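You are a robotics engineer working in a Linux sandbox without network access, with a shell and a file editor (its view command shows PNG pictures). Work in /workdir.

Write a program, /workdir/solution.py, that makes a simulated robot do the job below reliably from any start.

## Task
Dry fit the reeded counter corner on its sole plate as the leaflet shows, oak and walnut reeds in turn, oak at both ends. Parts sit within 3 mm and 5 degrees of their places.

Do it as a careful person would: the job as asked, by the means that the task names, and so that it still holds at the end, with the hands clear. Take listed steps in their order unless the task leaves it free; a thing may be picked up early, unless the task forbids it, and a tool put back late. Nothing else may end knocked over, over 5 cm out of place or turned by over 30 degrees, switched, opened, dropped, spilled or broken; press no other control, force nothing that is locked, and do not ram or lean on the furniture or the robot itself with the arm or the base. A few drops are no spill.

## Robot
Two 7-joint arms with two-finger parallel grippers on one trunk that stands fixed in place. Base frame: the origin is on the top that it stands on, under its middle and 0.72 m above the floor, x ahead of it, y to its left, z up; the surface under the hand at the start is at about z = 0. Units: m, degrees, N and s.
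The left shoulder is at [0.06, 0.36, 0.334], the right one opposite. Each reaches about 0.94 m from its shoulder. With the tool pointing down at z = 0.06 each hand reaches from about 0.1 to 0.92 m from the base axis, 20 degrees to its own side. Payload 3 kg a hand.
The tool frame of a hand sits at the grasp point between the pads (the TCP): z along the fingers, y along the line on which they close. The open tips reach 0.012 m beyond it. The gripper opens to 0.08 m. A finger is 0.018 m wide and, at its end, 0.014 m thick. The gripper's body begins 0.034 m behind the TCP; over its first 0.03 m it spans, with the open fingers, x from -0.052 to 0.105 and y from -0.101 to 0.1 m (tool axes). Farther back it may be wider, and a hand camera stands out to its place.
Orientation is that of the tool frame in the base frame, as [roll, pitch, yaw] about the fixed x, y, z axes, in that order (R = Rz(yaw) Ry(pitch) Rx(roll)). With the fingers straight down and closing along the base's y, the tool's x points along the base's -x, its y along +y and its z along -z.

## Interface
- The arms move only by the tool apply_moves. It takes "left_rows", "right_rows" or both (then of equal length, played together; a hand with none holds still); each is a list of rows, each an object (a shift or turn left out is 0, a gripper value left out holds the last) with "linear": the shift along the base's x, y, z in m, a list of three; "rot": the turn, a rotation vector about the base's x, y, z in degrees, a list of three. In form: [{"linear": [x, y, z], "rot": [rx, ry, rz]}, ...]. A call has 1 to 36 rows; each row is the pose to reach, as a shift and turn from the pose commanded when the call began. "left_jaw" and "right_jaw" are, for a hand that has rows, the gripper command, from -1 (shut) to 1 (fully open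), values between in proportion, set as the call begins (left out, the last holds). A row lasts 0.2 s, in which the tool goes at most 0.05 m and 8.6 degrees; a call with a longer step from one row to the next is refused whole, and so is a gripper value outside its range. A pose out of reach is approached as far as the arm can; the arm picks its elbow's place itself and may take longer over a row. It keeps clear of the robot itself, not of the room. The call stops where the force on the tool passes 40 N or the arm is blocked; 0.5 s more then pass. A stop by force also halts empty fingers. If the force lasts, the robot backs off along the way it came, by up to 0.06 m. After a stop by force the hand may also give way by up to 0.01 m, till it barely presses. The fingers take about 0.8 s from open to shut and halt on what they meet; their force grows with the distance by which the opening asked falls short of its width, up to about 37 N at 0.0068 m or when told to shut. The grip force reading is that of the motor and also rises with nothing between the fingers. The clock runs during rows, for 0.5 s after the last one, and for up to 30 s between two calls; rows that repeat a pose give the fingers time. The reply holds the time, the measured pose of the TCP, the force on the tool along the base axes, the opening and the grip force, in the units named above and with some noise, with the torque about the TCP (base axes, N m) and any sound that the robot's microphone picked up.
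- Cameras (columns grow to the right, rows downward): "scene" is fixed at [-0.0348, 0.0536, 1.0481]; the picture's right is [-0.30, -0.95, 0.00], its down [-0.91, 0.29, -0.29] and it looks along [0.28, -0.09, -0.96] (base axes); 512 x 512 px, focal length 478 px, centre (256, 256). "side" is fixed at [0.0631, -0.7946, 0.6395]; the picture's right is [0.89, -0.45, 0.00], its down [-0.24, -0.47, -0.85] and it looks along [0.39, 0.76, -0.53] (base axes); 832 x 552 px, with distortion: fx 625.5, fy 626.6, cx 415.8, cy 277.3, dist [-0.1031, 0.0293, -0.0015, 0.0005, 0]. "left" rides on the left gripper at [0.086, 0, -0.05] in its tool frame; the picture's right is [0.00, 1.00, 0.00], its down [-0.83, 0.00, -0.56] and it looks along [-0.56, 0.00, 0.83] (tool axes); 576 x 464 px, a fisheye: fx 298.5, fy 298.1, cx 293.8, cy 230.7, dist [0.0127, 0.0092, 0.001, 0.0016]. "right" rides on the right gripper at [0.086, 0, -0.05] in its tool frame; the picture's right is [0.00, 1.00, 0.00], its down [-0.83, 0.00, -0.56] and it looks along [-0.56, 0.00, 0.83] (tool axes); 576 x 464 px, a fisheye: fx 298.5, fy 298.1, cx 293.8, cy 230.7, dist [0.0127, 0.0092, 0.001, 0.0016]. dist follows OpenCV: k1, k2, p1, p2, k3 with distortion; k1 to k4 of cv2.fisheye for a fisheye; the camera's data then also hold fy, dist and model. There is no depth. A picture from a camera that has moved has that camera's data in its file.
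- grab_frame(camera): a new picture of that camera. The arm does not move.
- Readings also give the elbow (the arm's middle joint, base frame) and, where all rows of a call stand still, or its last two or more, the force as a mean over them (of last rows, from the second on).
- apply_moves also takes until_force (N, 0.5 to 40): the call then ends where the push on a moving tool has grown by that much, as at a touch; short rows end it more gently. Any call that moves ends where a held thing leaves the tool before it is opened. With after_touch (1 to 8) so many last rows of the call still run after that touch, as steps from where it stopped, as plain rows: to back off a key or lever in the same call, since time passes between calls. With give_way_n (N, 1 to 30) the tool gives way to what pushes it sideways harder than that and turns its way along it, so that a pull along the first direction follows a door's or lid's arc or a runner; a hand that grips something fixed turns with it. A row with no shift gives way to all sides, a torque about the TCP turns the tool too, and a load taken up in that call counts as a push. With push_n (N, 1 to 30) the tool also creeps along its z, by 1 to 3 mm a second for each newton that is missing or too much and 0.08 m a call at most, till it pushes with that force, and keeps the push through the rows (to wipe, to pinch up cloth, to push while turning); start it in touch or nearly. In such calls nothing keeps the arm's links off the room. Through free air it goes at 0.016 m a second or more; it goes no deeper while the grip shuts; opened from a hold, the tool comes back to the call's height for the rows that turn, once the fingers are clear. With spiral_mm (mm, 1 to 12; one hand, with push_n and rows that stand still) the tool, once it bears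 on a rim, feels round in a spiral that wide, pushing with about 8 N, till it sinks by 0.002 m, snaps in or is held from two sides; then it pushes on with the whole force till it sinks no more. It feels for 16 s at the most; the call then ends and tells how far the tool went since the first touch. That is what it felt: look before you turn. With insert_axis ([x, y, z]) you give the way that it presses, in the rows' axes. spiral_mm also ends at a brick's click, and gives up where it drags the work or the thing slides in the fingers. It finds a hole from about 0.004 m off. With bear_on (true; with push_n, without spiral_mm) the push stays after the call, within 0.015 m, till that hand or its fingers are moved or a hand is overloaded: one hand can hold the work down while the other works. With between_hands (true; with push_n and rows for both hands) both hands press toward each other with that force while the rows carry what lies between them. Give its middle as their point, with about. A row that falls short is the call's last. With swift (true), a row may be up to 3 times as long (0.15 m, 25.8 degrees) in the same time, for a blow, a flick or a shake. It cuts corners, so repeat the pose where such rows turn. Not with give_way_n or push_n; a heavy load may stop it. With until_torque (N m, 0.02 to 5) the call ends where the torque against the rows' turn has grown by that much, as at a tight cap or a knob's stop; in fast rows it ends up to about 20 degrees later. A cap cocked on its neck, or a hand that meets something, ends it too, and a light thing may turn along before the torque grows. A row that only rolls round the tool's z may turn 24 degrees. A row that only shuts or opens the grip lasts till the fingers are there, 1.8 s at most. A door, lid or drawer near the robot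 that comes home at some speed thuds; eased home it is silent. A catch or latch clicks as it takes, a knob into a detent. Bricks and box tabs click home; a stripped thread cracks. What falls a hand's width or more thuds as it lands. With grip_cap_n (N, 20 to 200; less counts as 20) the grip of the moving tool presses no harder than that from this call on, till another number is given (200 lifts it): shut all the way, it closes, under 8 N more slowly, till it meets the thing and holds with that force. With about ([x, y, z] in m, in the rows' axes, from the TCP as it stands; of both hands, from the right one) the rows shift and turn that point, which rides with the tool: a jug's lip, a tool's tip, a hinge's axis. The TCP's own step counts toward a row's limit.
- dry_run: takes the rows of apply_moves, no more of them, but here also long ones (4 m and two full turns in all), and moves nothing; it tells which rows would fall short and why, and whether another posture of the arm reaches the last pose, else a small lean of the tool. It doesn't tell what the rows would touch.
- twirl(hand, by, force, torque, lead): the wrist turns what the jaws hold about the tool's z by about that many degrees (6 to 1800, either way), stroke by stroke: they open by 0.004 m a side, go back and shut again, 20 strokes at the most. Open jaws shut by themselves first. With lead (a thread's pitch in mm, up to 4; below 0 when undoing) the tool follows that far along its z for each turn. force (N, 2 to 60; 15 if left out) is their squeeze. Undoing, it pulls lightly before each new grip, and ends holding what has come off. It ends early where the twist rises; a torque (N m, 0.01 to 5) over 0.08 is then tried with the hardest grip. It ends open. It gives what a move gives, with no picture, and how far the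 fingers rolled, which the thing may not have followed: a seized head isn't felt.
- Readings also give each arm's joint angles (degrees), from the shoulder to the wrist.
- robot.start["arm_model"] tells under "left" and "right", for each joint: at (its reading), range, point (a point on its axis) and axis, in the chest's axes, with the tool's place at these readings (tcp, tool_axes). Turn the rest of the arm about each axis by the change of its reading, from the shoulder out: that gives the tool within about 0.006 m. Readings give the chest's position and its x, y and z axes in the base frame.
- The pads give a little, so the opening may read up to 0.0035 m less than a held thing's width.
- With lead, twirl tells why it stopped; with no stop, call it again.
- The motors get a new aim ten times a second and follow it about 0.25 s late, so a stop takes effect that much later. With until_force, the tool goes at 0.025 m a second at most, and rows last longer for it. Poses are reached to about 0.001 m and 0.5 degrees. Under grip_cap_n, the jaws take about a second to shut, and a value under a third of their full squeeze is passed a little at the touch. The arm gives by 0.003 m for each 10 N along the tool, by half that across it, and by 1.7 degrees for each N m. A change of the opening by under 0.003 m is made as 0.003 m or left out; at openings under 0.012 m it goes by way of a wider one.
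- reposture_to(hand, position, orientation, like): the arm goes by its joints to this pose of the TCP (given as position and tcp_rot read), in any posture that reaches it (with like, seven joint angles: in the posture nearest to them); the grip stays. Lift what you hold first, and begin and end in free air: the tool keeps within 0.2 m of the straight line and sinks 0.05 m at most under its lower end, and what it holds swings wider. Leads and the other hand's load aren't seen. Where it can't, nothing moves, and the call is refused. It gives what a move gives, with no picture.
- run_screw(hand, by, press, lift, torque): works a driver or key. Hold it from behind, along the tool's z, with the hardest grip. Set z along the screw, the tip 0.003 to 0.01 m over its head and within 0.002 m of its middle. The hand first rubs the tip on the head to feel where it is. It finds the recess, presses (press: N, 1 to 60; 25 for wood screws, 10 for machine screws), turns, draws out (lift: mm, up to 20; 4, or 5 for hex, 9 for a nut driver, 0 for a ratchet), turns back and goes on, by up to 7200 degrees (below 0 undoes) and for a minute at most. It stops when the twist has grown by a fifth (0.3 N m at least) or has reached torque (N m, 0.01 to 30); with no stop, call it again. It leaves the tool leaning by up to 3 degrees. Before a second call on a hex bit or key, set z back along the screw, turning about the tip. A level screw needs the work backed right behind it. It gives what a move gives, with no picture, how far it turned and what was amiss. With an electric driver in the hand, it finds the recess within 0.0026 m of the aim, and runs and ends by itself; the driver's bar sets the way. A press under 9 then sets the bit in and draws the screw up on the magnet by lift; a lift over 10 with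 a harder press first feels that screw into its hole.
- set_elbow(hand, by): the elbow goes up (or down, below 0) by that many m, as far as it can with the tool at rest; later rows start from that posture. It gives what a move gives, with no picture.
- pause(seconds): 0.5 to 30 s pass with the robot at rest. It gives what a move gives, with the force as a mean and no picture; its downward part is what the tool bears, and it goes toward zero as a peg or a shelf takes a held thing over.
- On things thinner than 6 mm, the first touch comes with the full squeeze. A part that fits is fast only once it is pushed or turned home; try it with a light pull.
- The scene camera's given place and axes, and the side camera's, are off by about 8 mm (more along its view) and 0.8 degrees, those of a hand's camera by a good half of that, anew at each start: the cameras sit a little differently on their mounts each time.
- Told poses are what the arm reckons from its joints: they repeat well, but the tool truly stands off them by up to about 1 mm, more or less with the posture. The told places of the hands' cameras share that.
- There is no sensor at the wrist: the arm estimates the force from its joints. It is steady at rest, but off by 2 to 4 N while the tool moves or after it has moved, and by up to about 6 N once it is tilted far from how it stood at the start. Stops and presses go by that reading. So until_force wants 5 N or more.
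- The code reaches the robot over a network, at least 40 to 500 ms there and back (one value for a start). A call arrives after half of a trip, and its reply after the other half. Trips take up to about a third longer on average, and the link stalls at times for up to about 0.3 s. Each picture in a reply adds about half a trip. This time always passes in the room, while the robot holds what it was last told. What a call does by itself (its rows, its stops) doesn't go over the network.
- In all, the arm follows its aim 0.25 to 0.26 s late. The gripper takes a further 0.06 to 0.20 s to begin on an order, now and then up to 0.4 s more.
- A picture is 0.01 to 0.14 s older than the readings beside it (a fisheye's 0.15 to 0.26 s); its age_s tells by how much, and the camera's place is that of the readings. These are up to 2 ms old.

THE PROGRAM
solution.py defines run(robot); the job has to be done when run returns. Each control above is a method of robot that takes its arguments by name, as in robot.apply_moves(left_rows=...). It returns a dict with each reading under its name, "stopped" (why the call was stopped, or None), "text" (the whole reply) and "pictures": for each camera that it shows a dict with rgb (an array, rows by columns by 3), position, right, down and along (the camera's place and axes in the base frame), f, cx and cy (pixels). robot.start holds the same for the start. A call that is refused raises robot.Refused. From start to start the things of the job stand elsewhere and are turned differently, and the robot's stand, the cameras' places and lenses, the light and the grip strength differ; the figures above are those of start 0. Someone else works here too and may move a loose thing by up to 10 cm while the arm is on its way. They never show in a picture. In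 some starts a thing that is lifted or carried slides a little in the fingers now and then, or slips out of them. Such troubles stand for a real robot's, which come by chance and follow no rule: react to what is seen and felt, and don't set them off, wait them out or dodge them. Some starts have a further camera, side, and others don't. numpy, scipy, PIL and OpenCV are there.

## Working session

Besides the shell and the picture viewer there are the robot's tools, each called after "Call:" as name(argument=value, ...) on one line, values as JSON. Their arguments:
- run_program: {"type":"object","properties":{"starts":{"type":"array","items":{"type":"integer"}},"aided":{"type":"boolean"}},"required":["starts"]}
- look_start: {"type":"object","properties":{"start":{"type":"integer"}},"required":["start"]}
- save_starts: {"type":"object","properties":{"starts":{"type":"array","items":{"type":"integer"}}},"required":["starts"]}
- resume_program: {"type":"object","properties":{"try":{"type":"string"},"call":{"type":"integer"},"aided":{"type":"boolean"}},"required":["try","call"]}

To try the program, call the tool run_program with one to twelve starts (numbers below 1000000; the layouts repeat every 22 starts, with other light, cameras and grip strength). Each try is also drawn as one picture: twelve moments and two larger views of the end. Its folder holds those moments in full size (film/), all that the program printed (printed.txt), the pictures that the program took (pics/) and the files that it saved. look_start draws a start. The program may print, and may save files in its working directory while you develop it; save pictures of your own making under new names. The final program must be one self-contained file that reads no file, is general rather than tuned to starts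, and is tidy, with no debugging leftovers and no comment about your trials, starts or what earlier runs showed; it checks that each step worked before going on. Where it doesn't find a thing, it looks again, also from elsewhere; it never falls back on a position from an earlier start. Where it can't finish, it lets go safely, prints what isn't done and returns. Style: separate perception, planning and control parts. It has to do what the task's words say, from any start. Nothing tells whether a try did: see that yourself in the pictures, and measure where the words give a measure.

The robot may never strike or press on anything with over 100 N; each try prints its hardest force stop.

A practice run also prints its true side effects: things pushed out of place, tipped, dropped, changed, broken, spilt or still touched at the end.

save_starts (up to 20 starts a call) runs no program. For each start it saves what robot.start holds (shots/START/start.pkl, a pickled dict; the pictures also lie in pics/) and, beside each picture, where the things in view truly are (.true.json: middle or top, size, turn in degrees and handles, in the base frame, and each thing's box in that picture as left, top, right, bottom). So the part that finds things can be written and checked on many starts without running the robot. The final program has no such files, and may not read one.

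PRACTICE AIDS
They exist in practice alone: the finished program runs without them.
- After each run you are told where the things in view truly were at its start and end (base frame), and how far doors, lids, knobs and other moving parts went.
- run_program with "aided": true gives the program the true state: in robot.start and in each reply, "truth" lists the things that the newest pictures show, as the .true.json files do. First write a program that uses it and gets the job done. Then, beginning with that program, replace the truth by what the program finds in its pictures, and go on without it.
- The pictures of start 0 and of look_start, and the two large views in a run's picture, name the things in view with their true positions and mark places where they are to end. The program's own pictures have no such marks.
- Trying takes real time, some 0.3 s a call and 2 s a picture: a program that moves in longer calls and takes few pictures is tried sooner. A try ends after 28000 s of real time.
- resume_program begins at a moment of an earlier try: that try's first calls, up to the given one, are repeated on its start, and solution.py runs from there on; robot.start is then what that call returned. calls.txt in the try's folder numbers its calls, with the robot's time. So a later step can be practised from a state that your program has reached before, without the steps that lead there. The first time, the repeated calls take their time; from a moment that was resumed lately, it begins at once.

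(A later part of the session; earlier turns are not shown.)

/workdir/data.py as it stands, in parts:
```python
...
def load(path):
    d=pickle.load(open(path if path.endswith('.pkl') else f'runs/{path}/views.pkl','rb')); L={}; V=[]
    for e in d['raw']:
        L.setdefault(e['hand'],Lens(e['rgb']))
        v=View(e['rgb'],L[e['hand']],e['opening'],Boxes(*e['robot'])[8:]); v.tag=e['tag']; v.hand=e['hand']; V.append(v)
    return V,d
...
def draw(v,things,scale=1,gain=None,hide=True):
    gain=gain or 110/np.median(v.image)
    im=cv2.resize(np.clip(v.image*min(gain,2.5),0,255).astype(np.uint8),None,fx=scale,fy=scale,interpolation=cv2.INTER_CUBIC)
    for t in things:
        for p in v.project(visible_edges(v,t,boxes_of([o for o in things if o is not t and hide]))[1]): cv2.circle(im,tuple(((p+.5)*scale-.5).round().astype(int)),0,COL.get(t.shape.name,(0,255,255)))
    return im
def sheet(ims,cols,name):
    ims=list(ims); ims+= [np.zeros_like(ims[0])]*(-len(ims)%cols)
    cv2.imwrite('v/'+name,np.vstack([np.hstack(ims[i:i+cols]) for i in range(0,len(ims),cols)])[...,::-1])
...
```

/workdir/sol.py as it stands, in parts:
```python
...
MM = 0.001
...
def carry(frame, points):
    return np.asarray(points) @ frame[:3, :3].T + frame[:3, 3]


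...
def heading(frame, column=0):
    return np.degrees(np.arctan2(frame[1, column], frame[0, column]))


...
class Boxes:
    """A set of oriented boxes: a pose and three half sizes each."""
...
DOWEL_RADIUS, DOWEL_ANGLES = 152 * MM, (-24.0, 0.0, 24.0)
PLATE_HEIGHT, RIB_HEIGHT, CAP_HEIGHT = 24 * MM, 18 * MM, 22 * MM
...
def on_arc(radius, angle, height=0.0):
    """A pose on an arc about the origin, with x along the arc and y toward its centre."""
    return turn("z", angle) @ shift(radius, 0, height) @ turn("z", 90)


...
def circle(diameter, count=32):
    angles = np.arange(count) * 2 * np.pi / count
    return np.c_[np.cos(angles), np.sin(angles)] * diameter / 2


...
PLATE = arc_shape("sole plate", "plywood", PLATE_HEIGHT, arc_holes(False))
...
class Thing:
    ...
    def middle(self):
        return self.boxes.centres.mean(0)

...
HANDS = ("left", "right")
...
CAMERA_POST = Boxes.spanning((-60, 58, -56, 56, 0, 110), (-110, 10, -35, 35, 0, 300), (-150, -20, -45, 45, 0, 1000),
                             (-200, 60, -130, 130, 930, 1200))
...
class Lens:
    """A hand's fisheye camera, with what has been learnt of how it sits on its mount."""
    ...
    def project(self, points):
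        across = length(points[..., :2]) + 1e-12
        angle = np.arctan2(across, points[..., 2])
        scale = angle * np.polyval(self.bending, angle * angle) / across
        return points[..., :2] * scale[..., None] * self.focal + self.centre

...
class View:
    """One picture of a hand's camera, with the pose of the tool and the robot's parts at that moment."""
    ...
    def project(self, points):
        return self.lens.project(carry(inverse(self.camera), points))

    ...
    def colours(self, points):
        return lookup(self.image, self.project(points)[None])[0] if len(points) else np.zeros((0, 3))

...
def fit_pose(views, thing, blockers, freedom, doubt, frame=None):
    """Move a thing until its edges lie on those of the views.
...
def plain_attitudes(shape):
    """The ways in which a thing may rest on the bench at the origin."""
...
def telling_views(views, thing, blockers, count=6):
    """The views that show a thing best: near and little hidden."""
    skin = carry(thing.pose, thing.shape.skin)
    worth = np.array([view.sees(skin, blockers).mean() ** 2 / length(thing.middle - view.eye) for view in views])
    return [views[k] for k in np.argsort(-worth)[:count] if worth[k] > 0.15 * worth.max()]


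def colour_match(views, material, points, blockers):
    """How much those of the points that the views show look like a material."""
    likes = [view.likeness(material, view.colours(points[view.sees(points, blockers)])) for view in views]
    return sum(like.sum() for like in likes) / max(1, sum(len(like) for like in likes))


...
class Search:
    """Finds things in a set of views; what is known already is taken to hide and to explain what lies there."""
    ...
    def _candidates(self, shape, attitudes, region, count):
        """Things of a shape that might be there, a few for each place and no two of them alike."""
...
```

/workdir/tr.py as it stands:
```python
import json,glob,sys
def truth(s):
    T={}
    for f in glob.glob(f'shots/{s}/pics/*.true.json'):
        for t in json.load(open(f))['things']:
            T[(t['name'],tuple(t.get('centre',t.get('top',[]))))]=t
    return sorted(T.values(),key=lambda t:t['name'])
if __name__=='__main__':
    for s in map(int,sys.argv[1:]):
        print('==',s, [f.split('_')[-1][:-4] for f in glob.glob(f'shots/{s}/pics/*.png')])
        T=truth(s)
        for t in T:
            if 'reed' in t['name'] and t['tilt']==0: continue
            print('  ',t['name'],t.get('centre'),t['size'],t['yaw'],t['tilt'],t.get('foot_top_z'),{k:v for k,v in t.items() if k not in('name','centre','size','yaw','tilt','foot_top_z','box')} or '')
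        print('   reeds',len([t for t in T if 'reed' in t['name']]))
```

Call:
run_program(starts=[66,67,68,69,70,71,72,73,74,75,76,77])

```text
start 66: the program ran to its end; ended at 966 s after 528 calls; force stops 0; side effects: none; picture: runs/030_start66/film.png
truly, at the start (base frame, m): curved top rib middle [0.205, 0.224, 0.009], turned -107.0 degrees; curved oak cap middle [0.19, -0.176, 0.011], turned 9.0 degrees; oak reed middle [0.427, 0.347, 0.059], turned -90.0 degrees; walnut reed middle [0.428, 0.293, 0.059], turned -90.0 degrees; oak reed middle [0.428, 0.239, 0.059], turned -90.0 degrees; walnut reed middle [0.484, 0.32, 0.059], turned -90.0 degrees; oak reed middle [0.484, 0.266, 0.059], turned -90.0 degrees; walnut reed middle [0.428, 0.185, 0.059], turned -90.0 degrees; oak reed middle [0.484, 0.212, 0.059], turned -90.0 degrees; walnut reed middle [0.485, 0.158, 0.059], turned -90.0 degrees; oak reed middle [0.429, 0.131, 0.059], turned -90.0 degrees; plywood stud middle [0.51, -0.135, 0.051], turned -85.0 degrees; plywood stud middle [0.52, -0.395, 0.051], turned -24.0 degrees; plywood stud middle [0.426, -0.026, 0.051], turned 167.0 degrees; plywood stud middle [0.309, -0.127, 0.032], turned -147.0 degrees; beech dowel middle [0.19, -0.055, 0.014], turned 136.0 degrees
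truly, at the end (base frame, m): curved top rib middle [0.289, 0.05, 0.103], turned -90.0 degrees; curved oak cap middle [0.29, 0.05, 0.123], turned -90.0 degrees; oak reed middle [0.295, -0.062, 0.059], turned -104.0 degrees; walnut reed middle [0.258, 0.02, 0.059], turned -56.0 degrees; oak reed middle [0.266, 0.109, 0.059], turned -11.0 degrees; walnut reed middle [0.278, -0.037, 0.059], turned -144.0 degrees; oak reed middle [0.266, -0.009, 0.059], turned -124.0 degrees; walnut reed middle [0.278, 0.136, 0.059], turned 143.0 degrees; oak reed middle [0.256, 0.05, 0.059], turned -123.0 degrees; walnut reed middle [0.258, 0.08, 0.059], turned 171.0 degrees; oak reed middle [0.295, 0.162, 0.059], turned 109.0 degrees; plywood stud middle [0.284, 0.082, 0.059], turned 78.0 degrees; plywood stud middle [0.285, 0.018, 0.059], turned -78.0 degrees; plywood stud middle [0.31, 0.139, 0.059], turned 54.0 degrees; plywood stud middle [0.31, -0.039, 0.059], turned 126.0 degrees; beech dowel middle [0.294, 0.112, 0.114], turned 81.0 degrees
Setback: the cap is not where it was.
The corner is dry fitted.

start 67: the program ran to its end; ended at 1190 s after 652 calls; force stops 0; side effects: none; picture: runs/030_start67/film.png
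truly, at the start (base frame, m): curved top rib middle [0.137, 0.607, 0.009], turned 55.0 degrees; curved oak cap middle [0.192, -0.039, 0.011], turned -85.0 degrees; oak reed middle [0.392, 0.559, 0.059], turned -95.0 degrees; walnut reed middle [0.387, 0.505, 0.059], turned -95.0 degrees; oak reed middle [0.382, 0.451, 0.059], turned -95.0 degrees; walnut reed middle [0.445, 0.527, 0.059], turned -95.0 degrees; oak reed middle [0.44, 0.473, 0.059], turned -95.0 degrees; walnut reed middle [0.377, 0.397, 0.059], turned -95.0 degrees; oak reed middle [0.435, 0.419, 0.059], turned -95.0 degrees; walnut reed middle [0.43, 0.365, 0.059], turned -95.0 degrees; oak reed middle [0.372, 0.344, 0.059], turned -95.0 degrees; plywood stud middle [0.295, 0.038, 0.051], turned -134.0 degrees; plywood stud middle [0.488, 0.195, 0.051], turned -89.0 degrees; plywood stud middle [0.4, -0.253, 0.051], turned 105.0 degrees; plywood stud middle [0.538, -0.062, 0.02], turned 89.0 degrees; beech dowel middle [0.476, -0.221, 0.014], turned -1.0 degrees
truly, at the end (base frame, m): curved top rib middle [0.239, 0.2, 0.103], turned -90.0 degrees; curved oak cap middle [0.239, 0.199, 0.123], turned -90.0 degrees; oak reed middle [0.206, 0.2, 0.059], turned -146.0 degrees; walnut reed middle [0.228, 0.113, 0.059], turned -146.0 degrees; oak reed middle [0.245, 0.088, 0.059], turned 125.0 degrees; walnut reed middle [0.208, 0.17, 0.059], turned -171.0 degrees; oak reed middle [0.216, 0.26, 0.059], turned -12.0 degrees; walnut reed middle [0.228, 0.287, 0.059], turned 11.0 degrees; oak reed middle [0.216, 0.141, 0.059], turned 150.0 degrees; walnut reed middle [0.208, 0.23, 0.059], turned -77.0 degrees; oak reed middle [0.245, 0.312, 0.059], turned -103.0 degrees; plywood stud middle [0.26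, 0.289, 0.059], turned 54.0 degrees; plywood stud middle [0.261, 0.111, 0.059], turned 126.0 degrees; plywood stud middle [0.235, 0.168, 0.059], turned 102.0 degrees; plywood stud middle [0.235, 0.232, 0.059], turned 78.0 degrees; beech dowel middle [0.245, 0.138, 0.114], turned 10.0 degrees
Setback: the right hand fell short.
Setback: the right hand fell short.
The corner is dry fitted.

start 68: the program ran to its end; ended at 1647 s after 880 calls; force stops 0; side effects: none; picture: runs/030_start68/film.png
truly, at the start (base frame, m): curved top rib middle [0.201, 0.23, 0.009], turned 98.0 degrees; curved oak cap middle [0.181, -0.141, 0.011], turned 55.0 degrees; oak reed middle [0.36, 0.432, 0.059], turned -82.0 degrees; walnut reed middle [0.368, 0.379, 0.059], turned -82.0 degrees; oak reed middle [0.376, 0.325, 0.059], turned -82.0 degrees; walnut reed middle [0.42, 0.413, 0.059], turned -82.0 degrees; oak reed middle [0.427, 0.36, 0.059], turned -82.0 degrees; walnut reed middle [0.383, 0.272, 0.059], turned -82.0 degrees; oak reed middle [0.435, 0.307, 0.059], turned -82.0 degrees; walnut reed middle [0.443, 0.253, 0.059], turned -82.0 degrees; oak reed middle [0.391, 0.218, 0.059], turned -82.0 degrees; plywood stud middle [0.406, 0.067, 0.051], turned 91.0 degrees; plywood stud middle [0.523, -0.024, 0.051], turned 173.0 degrees; plywood stud middle [0.523, 0.046, 0.051], turned 18.0 degrees; plywood stud middle [0.3, -0.352, 0.051], turned 107.0 degrees; beech dowel middle [0.508, -0.29, 0.014], turned -171.0 degrees
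truly, at the end (base frame, m): curved top rib middle [0.2, 0.23, 0.009], turned 98.0 degrees; curved oak cap middle [0.181, -0.141, 0.011], turned 55.0 degrees; oak reed middle [0.36, 0.432, 0.059], turned -82.0 degrees; walnut reed middle [0.368, 0.379, 0.059], turned -82.0 degrees; oak reed middle [0.376, 0.325, 0.059], turned -82.0 degrees; walnut reed middle [0.42, 0.413, 0.059], turned -82.0 degrees; oak reed middle [0.427, 0.36, 0.059], turned -82.0 degrees; walnut reed middle [0.383, 0.272, 0.059], turned -82.0 degrees; oak reed middle [0.435, 0.307, 0.059], turned -82.0 degrees; walnut reed middle [0.443, 0.253, 0.059], turned -82.0 degrees; oak reed middle [0.391, 0.218, 0.059], turned -82.0 degrees; plywood stud middle [0.191, 0.139, 0.053], turned 62.0 degrees; plywood stud middle [0.199, 0.262, 0.053], turned -70.0 degrees; plywood stud middle [0.208, 0.199, 0.053], turned 86.0 degrees; plywood stud middle [0.482, 0.089, 0.051], turned 0.0 degrees; beech dowel middle [0.508, -0.29, 0.014], turned -171.0 degrees
Setback: the stud does not seem to sit right.
Setback: the stud clung to the left hand.
Setback: the stud does not seem to sit right.
Setback: the stud does not seem to sit right.
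Setback: the stud does not seem to sit right.
Setback: the stud does not seem to sit right.
Setback: the stud does not seem to sit right.
Not fitted: stud, top rib, oak reed, oak reed, oak reed, oak reed, oak reed, walnut reed, walnut reed, walnut reed, walnut reed, dowel, dowel, dowel, cap.

start 69: the program ran to its end; ended at 898 s after 537 calls; force stops 0; side effects: none; picture: runs/030_start69/film.png
truly, at the start (base frame, m): curved top rib middle [0.317, 0.395, 0.009], turned -96.0 degrees; curved oak cap middle [0.219, -0.165, 0.011], turned -142.0 degrees; oak reed middle [0.446, 0.421, 0.059], turned -87.0 degrees; walnut reed middle [0.449, 0.367, 0.059], turned -87.0 degrees; oak reed middle [0.452, 0.313, 0.059], turned -87.0 degrees; walnut reed middle [0.503, 0.397, 0.059], turned -87.0 degrees; oak reed middle [0.506, 0.343, 0.059], turned -87.0 degrees; walnut reed middle [0.455, 0.259, 0.059], turned -87.0 degrees; oak reed middle [0.509, 0.289, 0.059], turned -87.0 degrees; walnut reed middle [0.512, 0.235, 0.059], turned -87.0 degrees; oak reed middle [0.458, 0.205, 0.059], turned -87.0 degrees; plywood stud middle [0.532, -0.38, 0.051], turned -115.0 degrees; plywood stud middle [0.527, -0.153, 0.051], turned 144.0 degrees; plywood stud middle [0.519, -0.331, 0.051], turned -173.0 degrees; plywood stud middle [0.406, -0.049, 0.051], turned -180.0 degrees; beech dowel middle [0.412, -0.403, 0.014], turned 98.0 degrees
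truly, at the end (base frame, m): curved top rib middle [0.289, 0.05, 0.103], turned -90.0 degrees; curved oak cap middle [0.288, 0.05, 0.123], turned -90.0 degrees; oak reed middle [0.295, -0.062, 0.059], turned 168.0 degrees; walnut reed middle [0.258, 0.02, 0.059], turned -55.0 degrees; oak reed middle [0.266, 0.109, 0.059], turned -3.0 degrees; walnut reed middle [0.278, -0.037, 0.059], turned -150.0 degrees; oak reed middle [0.266, -0.009, 0.059], turned 154.0 degrees; walnut reed middle [0.279, 0.137, 0.059], turned -56.0 degrees; oak reed middle [0.256, 0.05, 0.059], turned -38.0 degrees; walnut reed middle [0.258, 0.08, 0.059], turned -103.0 degrees; oak reed middle [0.295, 0.162, 0.059], turned 119.0 degrees; plywood stud middle [0.285, 0.018, 0.059], turned -78.0 degrees; plywood stud middle [0.31, -0.04, 0.059], turned 126.0 degrees; plywood stud middle [0.284, 0.081, 0.059], turned -102.0 degrees; plywood stud middle [0.31, 0.139, 0.059], turned 54.0 degrees; beech dowel middle [0.294, -0.012, 0.114], turned 92.0 degrees
Setback: the cap is not where it was.
The corner is dry fitted.

start 70: the program ran to its end; ended at 886 s after 525 calls; force stops 0; side effects: none; picture: runs/030_start70/film.png
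truly, at the start (base frame, m): curved top rib middle [0.267, 0.385, 0.009], turned -121.0 degrees; curved oak cap middle [0.206, -0.156, 0.011], turned 109.0 degrees; oak reed middle [0.432, 0.505, 0.059], turned -92.0 degrees; walnut reed middle [0.43, 0.451, 0.059], turned -92.0 degrees; oak reed middle [0.428, 0.397, 0.059], turned -92.0 degrees; walnut reed middle [0.487, 0.475, 0.059], turned -92.0 degrees; oak reed middle [0.485, 0.421, 0.059], turned -92.0 degrees; walnut reed middle [0.425, 0.343, 0.059], turned -92.0 degrees; oak reed middle [0.483, 0.367, 0.059], turned -92.0 degrees; walnut reed middle [0.48, 0.313, 0.059], turned -92.0 degrees; oak reed middle [0.423, 0.289, 0.059], turned -92.0 degrees; plywood stud middle [0.337, -0.021, 0.051], turned 141.0 degrees; plywood stud middle [0.338, 0.152, 0.051], turned -87.0 degrees; plywood stud middle [0.204, 0.05, 0.051], turned -25.0 degrees; plywood stud middle [0.462, -0.303, 0.051], turned 29.0 degrees; beech dowel middle [0.539, 0.183, 0.014], turned 107.0 degrees
truly, at the end (base frame, m): curved top rib middle [0.289, 0.15, 0.103], turned -90.0 degrees; curved oak cap middle [0.288, 0.149, 0.123], turned -90.0 degrees; oak reed middle [0.265, 0.209, 0.059], turned -168.0 degrees; walnut reed middle [0.258, 0.12, 0.059], turned 159.0 degrees; oak reed middle [0.265, 0.091, 0.059], turned 147.0 degrees; walnut reed middle [0.258, 0.18, 0.059], turned 57.0 degrees; oak reed middle [0.256, 0.15, 0.059], turned 168.0 degrees; walnut reed middle [0.278, 0.063, 0.059], turned -147.0 degrees; oak reed middle [0.295, 0.038, 0.059], turned -168.0 degrees; walnut reed middle [0.278, 0.237, 0.059], turned 174.0 degrees; oak reed middle [0.295, 0.262, 0.059], turned 148.0 degrees; plywood stud middle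 [0.31, 0.06, 0.059], turned 126.0 degrees; plywood stud middle [0.31, 0.239, 0.059], turned 54.0 degrees; plywood stud middle [0.285, 0.182, 0.059], turned 78.0 degrees; plywood stud middle [0.285, 0.118, 0.059], turned 102.0 degrees; beech dowel middle [0.294, 0.211, 0.114], turned -11.0 degrees
Setback: the cap is not where it was.
The corner is dry fitted.

start 71: the program ran to its end; ended at 1221 s after 666 calls; force stops 0; side effects: none; picture: runs/030_start71/film.png
truly, at the start (base frame, m): curved top rib middle [0.144, 0.133, 0.009], turned -5.0 degrees; curved oak cap middle [0.239, -0.374, 0.011], turned 100.0 degrees; oak reed middle [0.423, 0.286, 0.059], turned -93.0 degrees; walnut reed middle [0.421, 0.232, 0.059], turned -93.0 degrees; oak reed middle [0.418, 0.178, 0.059], turned -93.0 degrees; walnut reed middle [0.478, 0.256, 0.059], turned -93.0 degrees; oak reed middle [0.475, 0.202, 0.059], turned -93.0 degrees; walnut reed middle [0.415, 0.124, 0.059], turned -93.0 degrees; oak reed middle [0.473, 0.148, 0.059], turned -93.0 degrees; walnut reed middle [0.47, 0.094, 0.059], turned -93.0 degrees; oak reed middle [0.413, 0.07, 0.059], turned -93.0 degrees; plywood stud middle [0.521, -0.228, 0.051], turned -75.0 degrees; plywood stud middle [0.285, -0.232, 0.02], turned 81.0 degrees; plywood stud middle [0.528, -0.486, 0.051], turned 156.0 degrees; plywood stud middle [0.334, -0.193, 0.051], turned -145.0 degrees; beech dowel middle [0.516, 0.004, 0.014], turned 81.0 degrees
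truly, at the end (base frame, m): curved top rib middle [0.288, -0.05, 0.103], turned -90.0 degrees; curved oak cap middle [0.288, -0.05, 0.123], turned -90.0 degrees; oak reed middle [0.295, -0.162, 0.059], turned -124.0 degrees; walnut reed middle [0.258, -0.08, 0.059], turned -129.0 degrees; oak reed middle [0.266, 0.009, 0.059], turned 104.0 degrees; walnut reed middle [0.278, -0.137, 0.059], turned -79.0 degrees; oak reed middle [0.266, -0.11, 0.059], turned 169.0 degrees; walnut reed middle [0.278, 0.037, 0.059], turned 171.0 degrees; oak reed middle [0.256, -0.05, 0.059], turned 55.0 degrees; walnut reed middle [0.258, -0.02, 0.059], turned -87.0 degrees; oak reed middle [0.295, 0.062, 0.059], turned -36.0 degrees; plywood stud middle [0.284, -0.019, 0.059], turned -102.0 degrees; plywood stud middle [0.31, 0.039, 0.059], turned 54.0 degrees; plywood stud middle [0.284, -0.081, 0.059], turned -78.0 degrees; plywood stud middle [0.31, -0.139, 0.059], turned 126.0 degrees; beech dowel middle [0.293, 0.012, 0.114], turned 33.0 degrees
Setback: the cap does not seem to sit right.
Setback: the walnut reed slipped out of the left hand.
Setback: the cap can't be made out in the hand.
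Setback: the cap can't be made out in the hand.
Setback: the cap does not seem to sit right.
The corner is dry fitted.

start 72: the program ran to its end; ended at 1251 s after 653 calls; force stops 0; side effects: none; picture: runs/030_start72/film.png
truly, at the start (base frame, m): curved top rib middle [0.207, 0.125, 0.009], turned -127.0 degrees; curved oak cap middle [0.225, -0.532, 0.011], turned 62.0 degrees; oak reed middle [0.405, 0.27, 0.059], turned -82.0 degrees; walnut reed middle [0.413, 0.217, 0.059], turned -82.0 degrees; oak reed middle [0.421, 0.163, 0.059], turned -82.0 degrees; walnut reed middle [0.464, 0.252, 0.059], turned -82.0 degrees; oak reed middle [0.472, 0.198, 0.059], turned -82.0 degrees; walnut reed middle [0.429, 0.11, 0.059], turned -82.0 degrees; oak reed middle [0.48, 0.145, 0.059], turned -82.0 degrees; walnut reed middle [0.488, 0.092, 0.059], turned -82.0 degrees; oak reed middle [0.437, 0.057, 0.059], turned -82.0 degrees; plywood stud middle [0.534, -0.444, 0.051], turned 29.0 degrees; plywood stud middle [0.516, -0.086, 0.051], turned -66.0 degrees; plywood stud middle [0.5, -0.186, 0.051], turned 24.0 degrees; plywood stud middle [0.514, -0.345, 0.051], turned -99.0 degrees; beech dowel middle [0.44, -0.608, 0.014], turned 57.0 degrees
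truly, at the end (base frame, m): curved top rib middle [0.289, -0.151, 0.103], turned -90.0 degrees; curved oak cap middle [0.289, -0.151, 0.123], turned -90.0 degrees; oak reed middle [0.295, -0.262, 0.059], turned -125.0 degrees; walnut reed middle [0.258, -0.18, 0.059], turned -166.0 degrees; oak reed middle [0.266, -0.091, 0.059], turned 102.0 degrees; walnut reed middle [0.278, -0.237, 0.059], turned 11.0 degrees; oak reed middle [0.266, -0.21, 0.059], turned 169.0 degrees; walnut reed middle [0.278, -0.063, 0.059], turned -60.0 degrees; oak reed middle [0.256, -0.15, 0.059], turned 147.0 degrees; walnut reed middle [0.258, -0.12, 0.059], turned -104.0 degrees; oak reed middle [0.295, -0.038, 0.059], turned -77.0 degrees; plywood stud middle [0.285, -0.182, 0.059], turned 102.0 degrees; plywood stud middle [0.31, -0.061, 0.059], turned 54.0 degrees; plywood stud middle [0.31, -0.24, 0.059], turned -54.0 degrees; plywood stud middle [0.284, -0.119, 0.059], turned -102.0 degrees; beech dowel middle [0.295, -0.212, 0.114], turned 80.0 degrees
Setback: the stud does not go in.
The corner is dry fitted.

start 73: the program ran to its end; ended at 1125 s after 643 calls; force stops 0; side effects: none; picture: runs/030_start73/film.png
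truly, at the start (base frame, m): curved top rib middle [0.158, 0.591, 0.009], turned 134.0 degrees; curved oak cap middle [0.236, -0.192, 0.011], turned -84.0 degrees; oak reed middle [0.394, 0.579, 0.059], turned -95.0 degrees; walnut reed middle [0.39, 0.526, 0.059], turned -95.0 degrees; oak reed middle [0.386, 0.472, 0.059], turned -95.0 degrees; walnut reed middle [0.448, 0.548, 0.059], turned -95.0 degrees; oak reed middle [0.444, 0.494, 0.059], turned -95.0 degrees; walnut reed middle [0.382, 0.418, 0.059], turned -95.0 degrees; oak reed middle [0.44, 0.44, 0.059], turned -95.0 degrees; walnut reed middle [0.435, 0.387, 0.059], turned -95.0 degrees; oak reed middle [0.377, 0.364, 0.059], turned -95.0 degrees; plywood stud middle [0.344, 0.227, 0.051], turned 44.0 degrees; plywood stud middle [0.462, 0.131, 0.051], turned 56.0 degrees; plywood stud middle [0.481, 0.02, 0.051], turned -101.0 degrees; plywood stud middle [0.143, -0.109, 0.051], turned -83.0 degrees; beech dowel middle [0.475, -0.094, 0.014], turned -150.0 degrees
truly, at the end (base frame, m): curved top rib middle [0.239, 0.199, 0.103], turned -90.0 degrees; curved oak cap middle [0.239, 0.199, 0.123], turned -90.0 degrees; oak reed middle [0.205, 0.2, 0.059], turned -101.0 degrees; walnut reed middle [0.228, 0.113, 0.059], turned -139.0 degrees; oak reed middle [0.245, 0.088, 0.059], turned 124.0 degrees; walnut reed middle [0.208, 0.17, 0.059], turned -116.0 degrees; oak reed middle [0.216, 0.259, 0.059], turned 58.0 degrees; walnut reed middle [0.228, 0.287, 0.059], turned 11.0 degrees; oak reed middle [0.216, 0.141, 0.059], turned 147.0 degrees; walnut reed middle [0.208, 0.23, 0.059], turned -32.0 degrees; oak reed middle [0.245, 0.311, 0.059], turned 101.0 degrees; plywood stud middle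 [0.26, 0.289, 0.059], turned -126.0 degrees; plywood stud middle [0.26, 0.11, 0.059], turned 126.0 degrees; plywood stud middle [0.235, 0.231, 0.059], turned 78.0 degrees; plywood stud middle [0.234, 0.168, 0.059], turned 102.0 degrees; beech dowel middle [0.244, 0.137, 0.114], turned -157.0 degrees
Setback: the cap is not where it was.
The corner is dry fitted.

start 74: the program ran to its end; ended at 946 s after 526 calls; force stops 0; side effects: none; picture: runs/030_start74/film.png
truly, at the start (base frame, m): curved top rib middle [0.211, 0.303, 0.009], turned -81.0 degrees; curved oak cap middle [0.138, -0.176, 0.011], turned 13.0 degrees; oak reed middle [0.447, 0.385, 0.059], turned -96.0 degrees; walnut reed middle [0.441, 0.331, 0.059], turned -96.0 degrees; oak reed middle [0.435, 0.278, 0.059], turned -96.0 degrees; walnut reed middle [0.499, 0.352, 0.059], turned -96.0 degrees; oak reed middle [0.493, 0.298, 0.059], turned -96.0 degrees; walnut reed middle [0.429, 0.224, 0.059], turned -96.0 degrees; oak reed middle [0.487, 0.245, 0.059], turned -96.0 degrees; walnut reed middle [0.481, 0.191, 0.059], turned -96.0 degrees; oak reed middle [0.423, 0.17, 0.059], turned -96.0 degrees; plywood stud middle [0.403, -0.001, 0.02], turned 74.0 degrees; plywood stud middle [0.33, 0.104, 0.053], turned -134.0 degrees; plywood stud middle [0.434, 0.046, 0.051], turned -104.0 degrees; plywood stud middle [0.515, -0.025, 0.051], turned -155.0 degrees; beech dowel middle [0.413, -0.412, 0.014], turned 146.0 degrees
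truly, at the end (base frame, m): curved top rib middle [0.289, 0.05, 0.103], turned -90.0 degrees; curved oak cap middle [0.289, 0.049, 0.123], turned -90.0 degrees; oak reed middle [0.295, -0.062, 0.059], turned -170.0 degrees; walnut reed middle [0.258, 0.02, 0.059], turned -129.0 degrees; oak reed middle [0.265, 0.109, 0.059], turned -56.0 degrees; walnut reed middle [0.279, -0.037, 0.059], turned -123.0 degrees; oak reed middle [0.266, -0.009, 0.059], turned -145.0 degrees; walnut reed middle [0.278, 0.136, 0.059], turned 29.0 degrees; oak reed middle [0.256, 0.05, 0.059], turned -147.0 degrees; walnut reed middle [0.258, 0.08, 0.059], turned -55.0 degrees; oak reed middle [0.295, 0.162, 0.059], turned 103.0 degrees; plywood stud middle [0.31, -0.04, 0.059], turned -54.0 degrees; plywood stud middle [0.31, 0.139, 0.059], turned 54.0 degrees; plywood stud middle [0.285, 0.081, 0.059], turned -102.0 degrees; plywood stud middle [0.285, 0.018, 0.059], turned -78.0 degrees; beech dowel middle [0.295, -0.012, 0.114], turned -71.0 degrees
Setback: the cap is not where it was.
The corner is dry fitted.

start 75: the program ran to its end; ended at 929 s after 535 calls; force stops 0; side effects: none; picture: runs/030_start75/film.png
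truly, at the start (base frame, m): curved top rib middle [0.243, 0.452, 0.009], turned 74.0 degrees; curved oak cap middle [0.298, -0.366, 0.011], turned 85.0 degrees; oak reed middle [0.455, 0.385, 0.059], turned -101.0 degrees; walnut reed middle [0.445, 0.332, 0.059], turned -101.0 degrees; oak reed middle [0.434, 0.279, 0.059], turned -101.0 degrees; walnut reed middle [0.505, 0.347, 0.059], turned -101.0 degrees; oak reed middle [0.494, 0.294, 0.059], turned -101.0 degrees; walnut reed middle [0.423, 0.226, 0.059], turned -101.0 degrees; oak reed middle [0.484, 0.241, 0.059], turned -101.0 degrees; walnut reed middle [0.473, 0.188, 0.059], turned -101.0 degrees; oak reed middle [0.413, 0.173, 0.059], turned -101.0 degrees; plywood stud middle [0.456, 0.066, 0.051], turned 124.0 degrees; plywood stud middle [0.198, -0.243, 0.051], turned -62.0 degrees; plywood stud middle [0.429, -0.024, 0.051], turned 169.0 degrees; plywood stud middle [0.58, -0.176, 0.009], turned 86.0 degrees; beech dowel middle [0.413, 0.091, 0.014], turned 128.0 degrees
truly, at the end (base frame, m): curved top rib middle [0.289, 0.05, 0.103], turned -90.0 degrees; curved oak cap middle [0.289, 0.05, 0.123], turned -90.0 degrees; oak reed middle [0.265, 0.109, 0.059], turned 122.0 degrees; walnut reed middle [0.258, 0.02, 0.059], turned -8.0 degrees; oak reed middle [0.265, -0.009, 0.059], turned -101.0 degrees; walnut reed middle [0.278, -0.037, 0.059], turned -121.0 degrees; oak reed middle [0.295, 0.162, 0.059], turned 123.0 degrees; walnut reed middle [0.278, 0.137, 0.059], turned 146.0 degrees; oak reed middle [0.295, -0.062, 0.059], turned -89.0 degrees; walnut reed middle [0.258, 0.08, 0.059], turned -59.0 degrees; oak reed middle [0.255, 0.05, 0.059], turned 146.0 degrees; plywood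 stud middle [0.31, -0.039, 0.059], turned 126.0 degrees; plywood stud middle [0.285, 0.018, 0.059], turned 102.0 degrees; plywood stud middle [0.31, 0.14, 0.059], turned 54.0 degrees; plywood stud middle [0.285, 0.082, 0.059], turned 78.0 degrees; beech dowel middle [0.294, 0.112, 0.114], turned -120.0 degrees
Setback: the stud does not seem to sit right.
The corner is dry fitted.

start 76: the program ran to its end; ended at 941 s after 544 calls; force stops 0; side effects: none; picture: runs/030_start76/film.png
truly, at the start (base frame, m): curved top rib middle [0.169, 0.074, 0.009], turned 89.0 degrees; curved oak cap middle [0.118, -0.574, 0.011], turned 78.0 degrees; oak reed middle [0.376, 0.125, 0.059], turned -84.0 degrees; walnut reed middle [0.381, 0.072, 0.059], turned -84.0 degrees; oak reed middle [0.386, 0.018, 0.059], turned -84.0 degrees; walnut reed middle [0.434, 0.104, 0.059], turned -84.0 degrees; oak reed middle [0.44, 0.05, 0.059], turned -84.0 degrees; walnut reed middle [0.392, -0.036, 0.059], turned -84.0 degrees; oak reed middle [0.445, -0.004, 0.059], turned -84.0 degrees; walnut reed middle [0.45, -0.057, 0.059], turned -84.0 degrees; oak reed middle [0.397, -0.09, 0.059], turned -84.0 degrees; plywood stud middle [0.456, -0.614, 0.051], turned -131.0 degrees; plywood stud middle [0.276, -0.367, 0.051], turned 146.0 degrees; plywood stud middle [0.409, -0.201, 0.051], turned 1.0 degrees; plywood stud middle [0.335, -0.602, 0.051], turned -42.0 degrees; beech dowel middle [0.477, -0.315, 0.014], turned -168.0 degrees
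truly, at the end (base frame, m): curved top rib middle [0.239, -0.15, 0.103], turned -90.0 degrees; curved oak cap middle [0.239, -0.149, 0.123], turned -91.0 degrees; oak reed middle [0.245, -0.262, 0.059], turned -125.0 degrees; walnut reed middle [0.208, -0.18, 0.059], turned -102.0 degrees; oak reed middle [0.216, -0.091, 0.059], turned -165.0 degrees; walnut reed middle [0.228, -0.237, 0.059], turned -78.0 degrees; oak reed middle [0.215, -0.209, 0.059], turned 167.0 degrees; walnut reed middle [0.228, -0.063, 0.059], turned -56.0 degrees; oak reed middle [0.205, -0.15, 0.059], turned -124.0 degrees; walnut reed middle [0.208, -0.12, 0.059], turned 146.0 degrees; oak reed middle [0.245, -0.038, 0.059], turned 101.0 degrees; plywood stud middle [0.234, -0.182, 0.059], turned 102.0 degrees; plywood stud middle [0.26, -0.061, 0.059], turned -126.0 degrees; plywood stud middle [0.26, -0.24, 0.059], turned -54.0 degrees; plywood stud middle [0.235, -0.118, 0.059], turned 78.0 degrees; beech dowel middle [0.245, -0.088, 0.114], turned 78.0 degrees
The corner is dry fitted.

start 77: the program ran to its end; ended at 1027 s after 536 calls; force stops 0; side effects: none; picture: runs/030_start77/film.png
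truly, at the start (base frame, m): curved top rib middle [0.252, 0.168, 0.009], turned -124.0 degrees; curved oak cap middle [0.289, -0.294, 0.011], turned -94.0 degrees; oak reed middle [0.442, 0.453, 0.059], turned -87.0 degrees; walnut reed middle [0.445, 0.399, 0.059], turned -87.0 degrees; oak reed middle [0.448, 0.345, 0.059], turned -87.0 degrees; walnut reed middle [0.499, 0.429, 0.059], turned -87.0 degrees; oak reed middle [0.502, 0.375, 0.059], turned -87.0 degrees; walnut reed middle [0.45, 0.292, 0.059], turned -87.0 degrees; oak reed middle [0.505, 0.321, 0.059], turned -87.0 degrees; walnut reed middle [0.508, 0.267, 0.059], turned -87.0 degrees; oak reed middle [0.453, 0.238, 0.059], turned -87.0 degrees; plywood stud middle [0.421, 0.123, 0.051], turned 54.0 degrees; plywood stud middle [0.414, -0.432, 0.02], turned 62.0 degrees; plywood stud middle [0.516, -0.015, 0.051], turned 45.0 degrees; plywood stud middle [0.425, -0.005, 0.051], turned 0.0 degrees; beech dowel middle [0.198, -0.309, 0.014], turned -83.0 degrees
truly, at the end (base frame, m): curved top rib middle [0.289, 0.049, 0.103], turned -90.0 degrees; curved oak cap middle [0.289, 0.049, 0.123], turned -90.0 degrees; oak reed middle [0.266, 0.109, 0.059], turned 167.0 degrees; walnut reed middle [0.258, 0.02, 0.059], turned -79.0 degrees; oak reed middle [0.255, 0.05, 0.059], turned 101.0 degrees; walnut reed middle [0.278, -0.037, 0.059], turned 33.0 degrees; oak reed middle [0.295, -0.062, 0.059], turned 177.0 degrees; walnut reed middle [0.278, 0.136, 0.059], turned 6.0 degrees; oak reed middle [0.266, -0.01, 0.059], turned 162.0 degrees; walnut reed middle [0.258, 0.08, 0.059], turned -100.0 degrees; oak reed middle [0.295, 0.161, 0.059], turned -142.0 degrees; plywood stud middle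 [0.31, 0.139, 0.059], turned -126.0 degrees; plywood stud middle [0.31, -0.04, 0.059], turned 126.0 degrees; plywood stud middle [0.284, 0.018, 0.059], turned 102.0 degrees; plywood stud middle [0.284, 0.081, 0.059], turned -102.0 degrees; beech dowel middle [0.294, 0.111, 0.114], turned -91.0 degrees
The corner is dry fitted.
```

View /workdir/runs/030_start68/film.png

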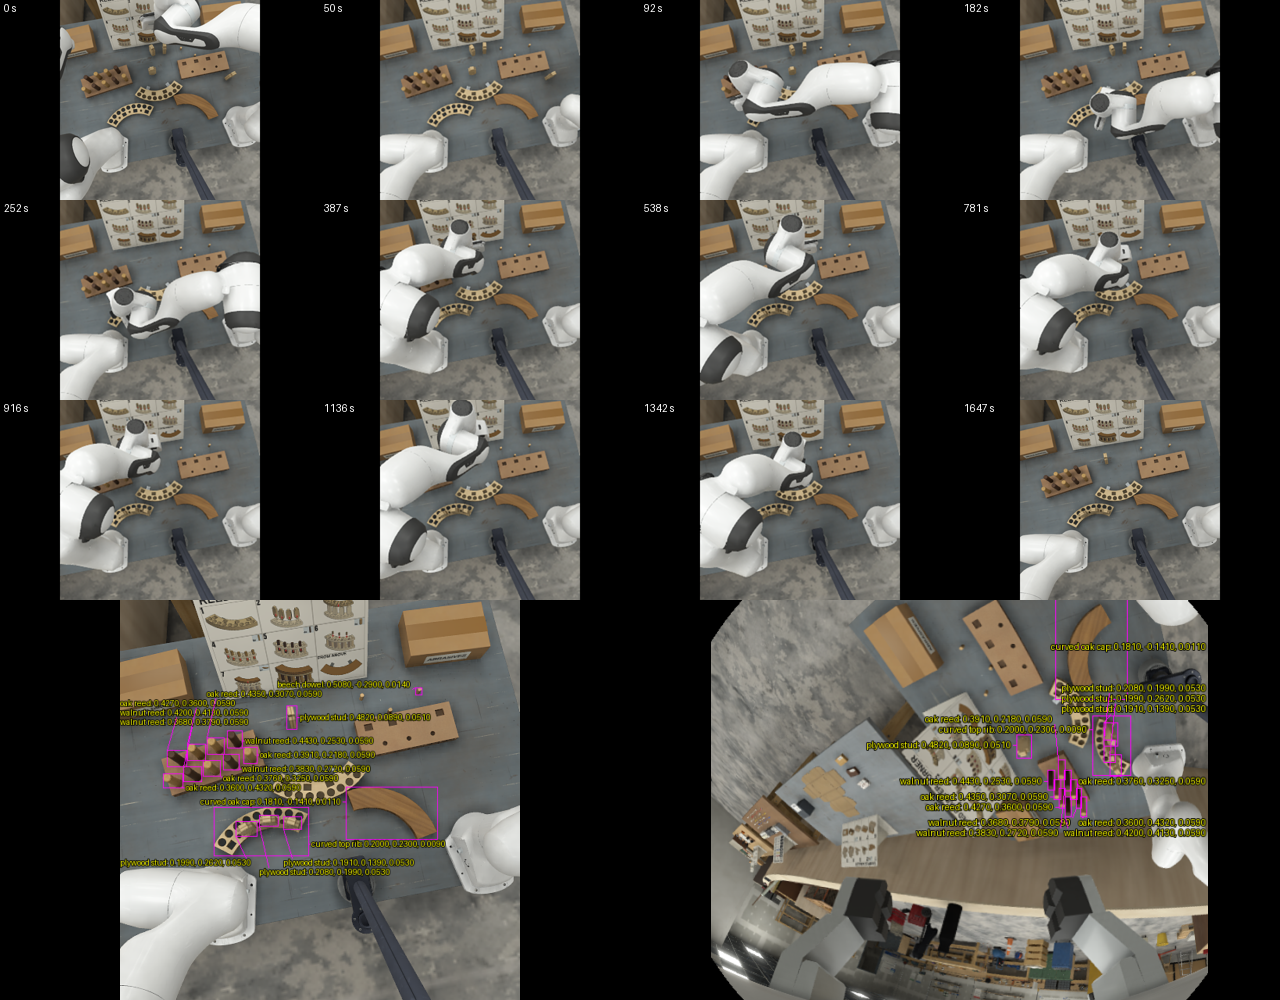

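```bash
cd /workdir; cp solution.py solution_v1.py; ls runs/030_start68 runs/030_start68/pics | head -30; head -12 runs/030_start68/calls.txt | cut -c1-250; cat runs/030_start68/pics/$(ls runs/030_start68/pics | grep json | sed -n 6p) | head -c 900
```

```text
runs/030_start68:
calls.txt
film
film.png
pics
printed.txt
solution.py

runs/030_start68/pics:
000_left.json
000_left.png
000_right.json
000_right.png
000_scene.json
000_scene.png
000_side.json
000_side.png
007_left.json
007_left.png
011_left.json
011_left.png
015_left.json
015_left.png
020_left.json
020_left.png
028_left.json
028_left.png
031_left.json
031_left.png
036_right.json
1 1.4 s apply_moves
2 3.0 s apply_moves
3 5.7 s reposture_to
4 7.9 s reposture_to
5 8.9 s pause
6 9.0 s grab_frame
7 11.2 s reposture_to
8 12.3 s pause
9 12.3 s grab_frame
10 16.2 s reposture_to
11 17.3 s pause
12 17.3 s grab_frame
{"position": [0.3943, 0.6634, 0.4043], "right": [0.9847, -0.1746, -0.0007], "down": [-0.1439, -0.814, 0.5628], "along": [-0.0989, -0.554, -0.8267], "f": 298.5, "cx": 293.8, "cy": 230.7, "fy": 298.1, "dist": [0.0127, 0.0092, 0.001, 0.0016], "model": "fisheye", "age_s": 0.241}
```

```bash
cd /workdir && cat data.py | head -50; cat > pv.py <<'E'
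# views from the pics of an unaided run
from data import *
import json,os
from PIL import Image
def pics(run):
    out=[]
    for f in sorted(glob.glob(f'runs/{run}/pics/*.json'),key=lambda f:int(os.path.basename(f).split('_')[0])):
        n,c=os.path.basename(f)[:-5].split('_')
        if int(n)>0 and c in HANDS: out.append((int(n),c,f))
    return out
def pic(f):
    d=json.load(open(f)); d['rgb']=np.array(Image.open(f[:-5]+'.png').convert('RGB')); return d
def pviews(run,count,skip=0):
    L={}; out=[]
    for n,c,f in pics(run)[skip:count]:
        p=pic(f); L.setdefault(c,Lens(p)); v=View(p,L[c],0.08,CAMERA_POST); v.hand=c; v.no=n; out.append(v)
    return out
E
cat > t44.py <<'E'
from pv import *
for run in sys.argv[1:]:
    views=pviews(run,12); S=Search(views,[])
    unbored = np.array([on_arc(DOWEL_RADIUS, a, PLATE_HEIGHT)[:3, 3] for a in DOWEL_ANGLES])
    print(run,[v.no for v in views])
    for thing in S._candidates(PLATE, plain_attitudes(PLATE), (0.05, 0.7, -0.6, 0.6), 9):
        vs = telling_views(views, thing, Boxes(), 3)
        fits = [fit_pose([view], thing, Boxes(), (0.02, 0.02, 0.006, 1, 1, 5), 12 * MM) for view in vs]
        print(thing.middle.round(3),round(heading(thing.pose)),[(v.no,round(float(f.support),2),round(float(colour_match([v], "plywood", carry(f.pose, unbored), Boxes())),2)) for v,f in zip(vs,fits)])
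E
python3 t44.py 030_start68
```

```text
import pickle,time,glob,sys,numpy as np,cv2
from sol import *
import sol
np.set_printoptions(suppress=True,linewidth=200,precision=3)
def load(path):
    d=pickle.load(open(path if path.endswith('.pkl') else f'runs/{path}/views.pkl','rb')); L={}; V=[]
    for e in d['raw']:
        L.setdefault(e['hand'],Lens(e['rgb']))
        v=View(e['rgb'],L[e['hand']],e['opening'],Boxes(*e['robot'])[8:]); v.tag=e['tag']; v.hand=e['hand']; V.append(v)
    return V,d
COL={'stud':(0,255,0),'dowel':(255,0,255),'oak reed':(255,255,0),'walnut reed':(255,0,0)}
def draw(v,things,scale=1,gain=None,hide=True):
    gain=gain or 110/np.median(v.image)
    im=cv2.resize(np.clip(v.image*min(gain,2.5),0,255).astype(np.uint8),None,fx=scale,fy=scale,interpolation=cv2.INTER_CUBIC)
    for t in things:
        for p in v.project(visible_edges(v,t,boxes_of([o for o in things if o is not t and hide]))[1]): cv2.circle(im,tuple(((p+.5)*scale-.5).round().astype(int)),0,COL.get(t.shape.name,(0,255,255)))
    return im
def sheet(ims,cols,name):
    ims=list(ims); ims+= [np.zeros_like(ims[0])]*(-len(ims)%cols)
    cv2.imwrite('v/'+name,np.vstack([np.hstack(ims[i:i+cols]) for i in range(0,len(ims),cols)])[...,::-1])
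from tr import truth as _truth
SH={'curved top rib':RIB,'curved oak cap':CAP,'oak reed':OAK_REED,'walnut reed':WALNUT_REED,'plywood stud':STUD,'beech dowel':DOWEL}
def truth(st):
    out=[]
    for t in _truth(st%22):
        sh=SH[t['name']]; c=np.array(t['centre'])
        if sh in ARCS: T=pose(c*(1,1,0))@turn('z',t['yaw']-90)@shift(-.1442)
        elif t['tilt']<45: T=pose(c)@turn('z',t['yaw'])
        else: T=pose(c)
        th=Thing(sh,T); th.tilt=t['tilt']; th.yaw=t['yaw']; out.append(th)
    return out
RUNS=sorted(p.split('/')[1] for p in glob.glob('runs/00[78]_*/views.pkl'))
def stno(run): return int(run.split('start')[1])
def calibrated(run):
    V,d=load(run); import os
    f=f'runs/{run}/cal.pkl'
    if not os.path.exists(f):
        plate=Search(V[:12],[]).rough_plate((0.05,.7,-.6,.6))
        for h in HANDS: fit=calibrate([v for v in V if v.hand==h],plate,Boxes()); print(run,h,'%.2f'%fit.support,plate.at(fit.pose).middle*1e3,round(heading(fit.pose),2))
        pickle.dump(({v.hand:v.lens.error for v in V},fit.pose),open(f,'wb'))
    e,P=pickle.load(open(f,'rb'))
    for v in V: v.lens.error=e[v.hand]
    return V,Thing(PLATE,P)
SHN={s.name:s for s in (PLATE,RIB,CAP,STUD,OAK_REED,WALNUT_REED,DOWEL,RACK,CARTON,LEAFLET)}
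def things(run): return [Thing(SHN[n],p) for n,p in pickle.load(open(f'runs/{run}/things.pkl','rb'))]
def topview(things,extra=(),size=1100,y0=None):
    im=np.full((int(size*.72),size,3),235,np.uint8); y0=[t for t in things if t.shape is PLATE][0].middle[1]; k=size/1.3
    def px(p): return np.c_[(y0+.65-p[:,1])*k,(.8-p[:,0])*k].astype(np.int32)
    C={'stud':(0,150,0),'dowel':(255,0,255),'oak reed':(200,160,0),'walnut reed':(120,0,0),'cap':(180,100,0),'top rib':(0,0,255)}
    for B,c in [(t.boxes,C.get(t.shape.name,(90,90,90))) for t in things]+[(CAMERA_POST,(0,0,0))]+[(e,(255,0,0)) for e in extra]:
030_start68 [7, 11, 15, 20, 28, 31, 36, 40, 44, 49, 56, 59]
[0.205 0.229 0.012] 8 [(28, 1.0, 1.0), (20, 1.0, 1.0), (31, 1.0, 1.0)]
[0.28  0.048 0.012] -180 [(31, 0.99, 1.0), (59, 0.99, 1.0), (28, 1.0, 1.0)]
[0.204 0.228 0.012] 4 [(28, 1.0, 1.0), (20, 1.0, 1.0), (15, 1.0, 0.91)]
[0.281 0.048 0.012] 176 [(31, 0.99, 1.0), (59, 0.99, 1.0), (28, 1.0, 1.0)]
[0.21  0.222 0.012] 4 [(28, 1.0, 1.0), (20, 1.0, 1.0), (15, 1.0, 0.91)]
[0.286 0.042 0.012] -180 [(31, 0.99, 1.0), (59, 0.42, 1.0), (28, 1.0, 1.0)]
[0.186 0.288 0.012] 32 [(28, 0.66, 1.0), (20, 0.45, 0.67), (11, 0.64, 1.0)]
[0.293 0.109 0.012] 156 [(31, 0.41, 0.67), (28, 0.61, 1.0), (59, 0.44, 0.67)]
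[0.299 0.115 0.012] 156 [(31, 0.56, 0.67), (28, 0.52, 0.67), (59, 0.47, 0.67)]
```

```bash
cd /workdir && cat > t45.py <<'E'
from pv import *
views=pviews('030_start68',14); S=Search(views[:12],[])
c=list(S._candidates(PLATE, plain_attitudes(PLATE), (0.05, 0.7, -0.6, 0.6), 2))
ims=[]
unbored = np.array([on_arc(DOWEL_RADIUS, a, PLATE_HEIGHT)[:3, 3] for a in DOWEL_ANGLES])
for t in c:
    for v in telling_views(views[:12],t,Boxes(),2):
        f=fit_pose([v], t, Boxes(), (0.02, 0.02, 0.006, 1, 1, 5), 12 * MM)
        u=v.project(t.middle[None])[0].round().astype(int).clip(100,[476,364])
        im=draw(v,[],3); 
        for p in v.project(carry(f.pose,unbored)): cv2.circle(im,tuple(((p+.5)*3-.5).round().astype(int)),2,(255,0,0))
        ims.append(im[3*(u[1]-100):3*(u[1]+100),3*(u[0]-100):3*(u[0]+100)])
        print(v.no,v.colours(carry(f.pose,unbored)).round(),v.colours(carry(f.pose,PLATE.skin)).mean(0).round(),np.exp(v.lens.bench_colour).round())
sheet(ims,2,'a.png')
E
python3 t45.py
```

```text
28 [[77. 64. 45.]
 [82. 67. 46.]
 [83. 69. 48.]] [214. 188. 145.] [105. 109. 109.]
20 [[79. 64. 43.]
 [77. 64. 44.]
 [77. 61. 41.]] [221. 194. 149.] [105. 109. 109.]
31 [[247. 217. 168.]
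 [238. 209. 162.]
 [228. 199. 151.]] [239. 210. 162.] [105. 109. 109.]
59 [[215. 193. 148.]
 [215. 194. 149.]
 [202. 180. 135.]] [213. 191. 147.] [108. 113. 113.]
```

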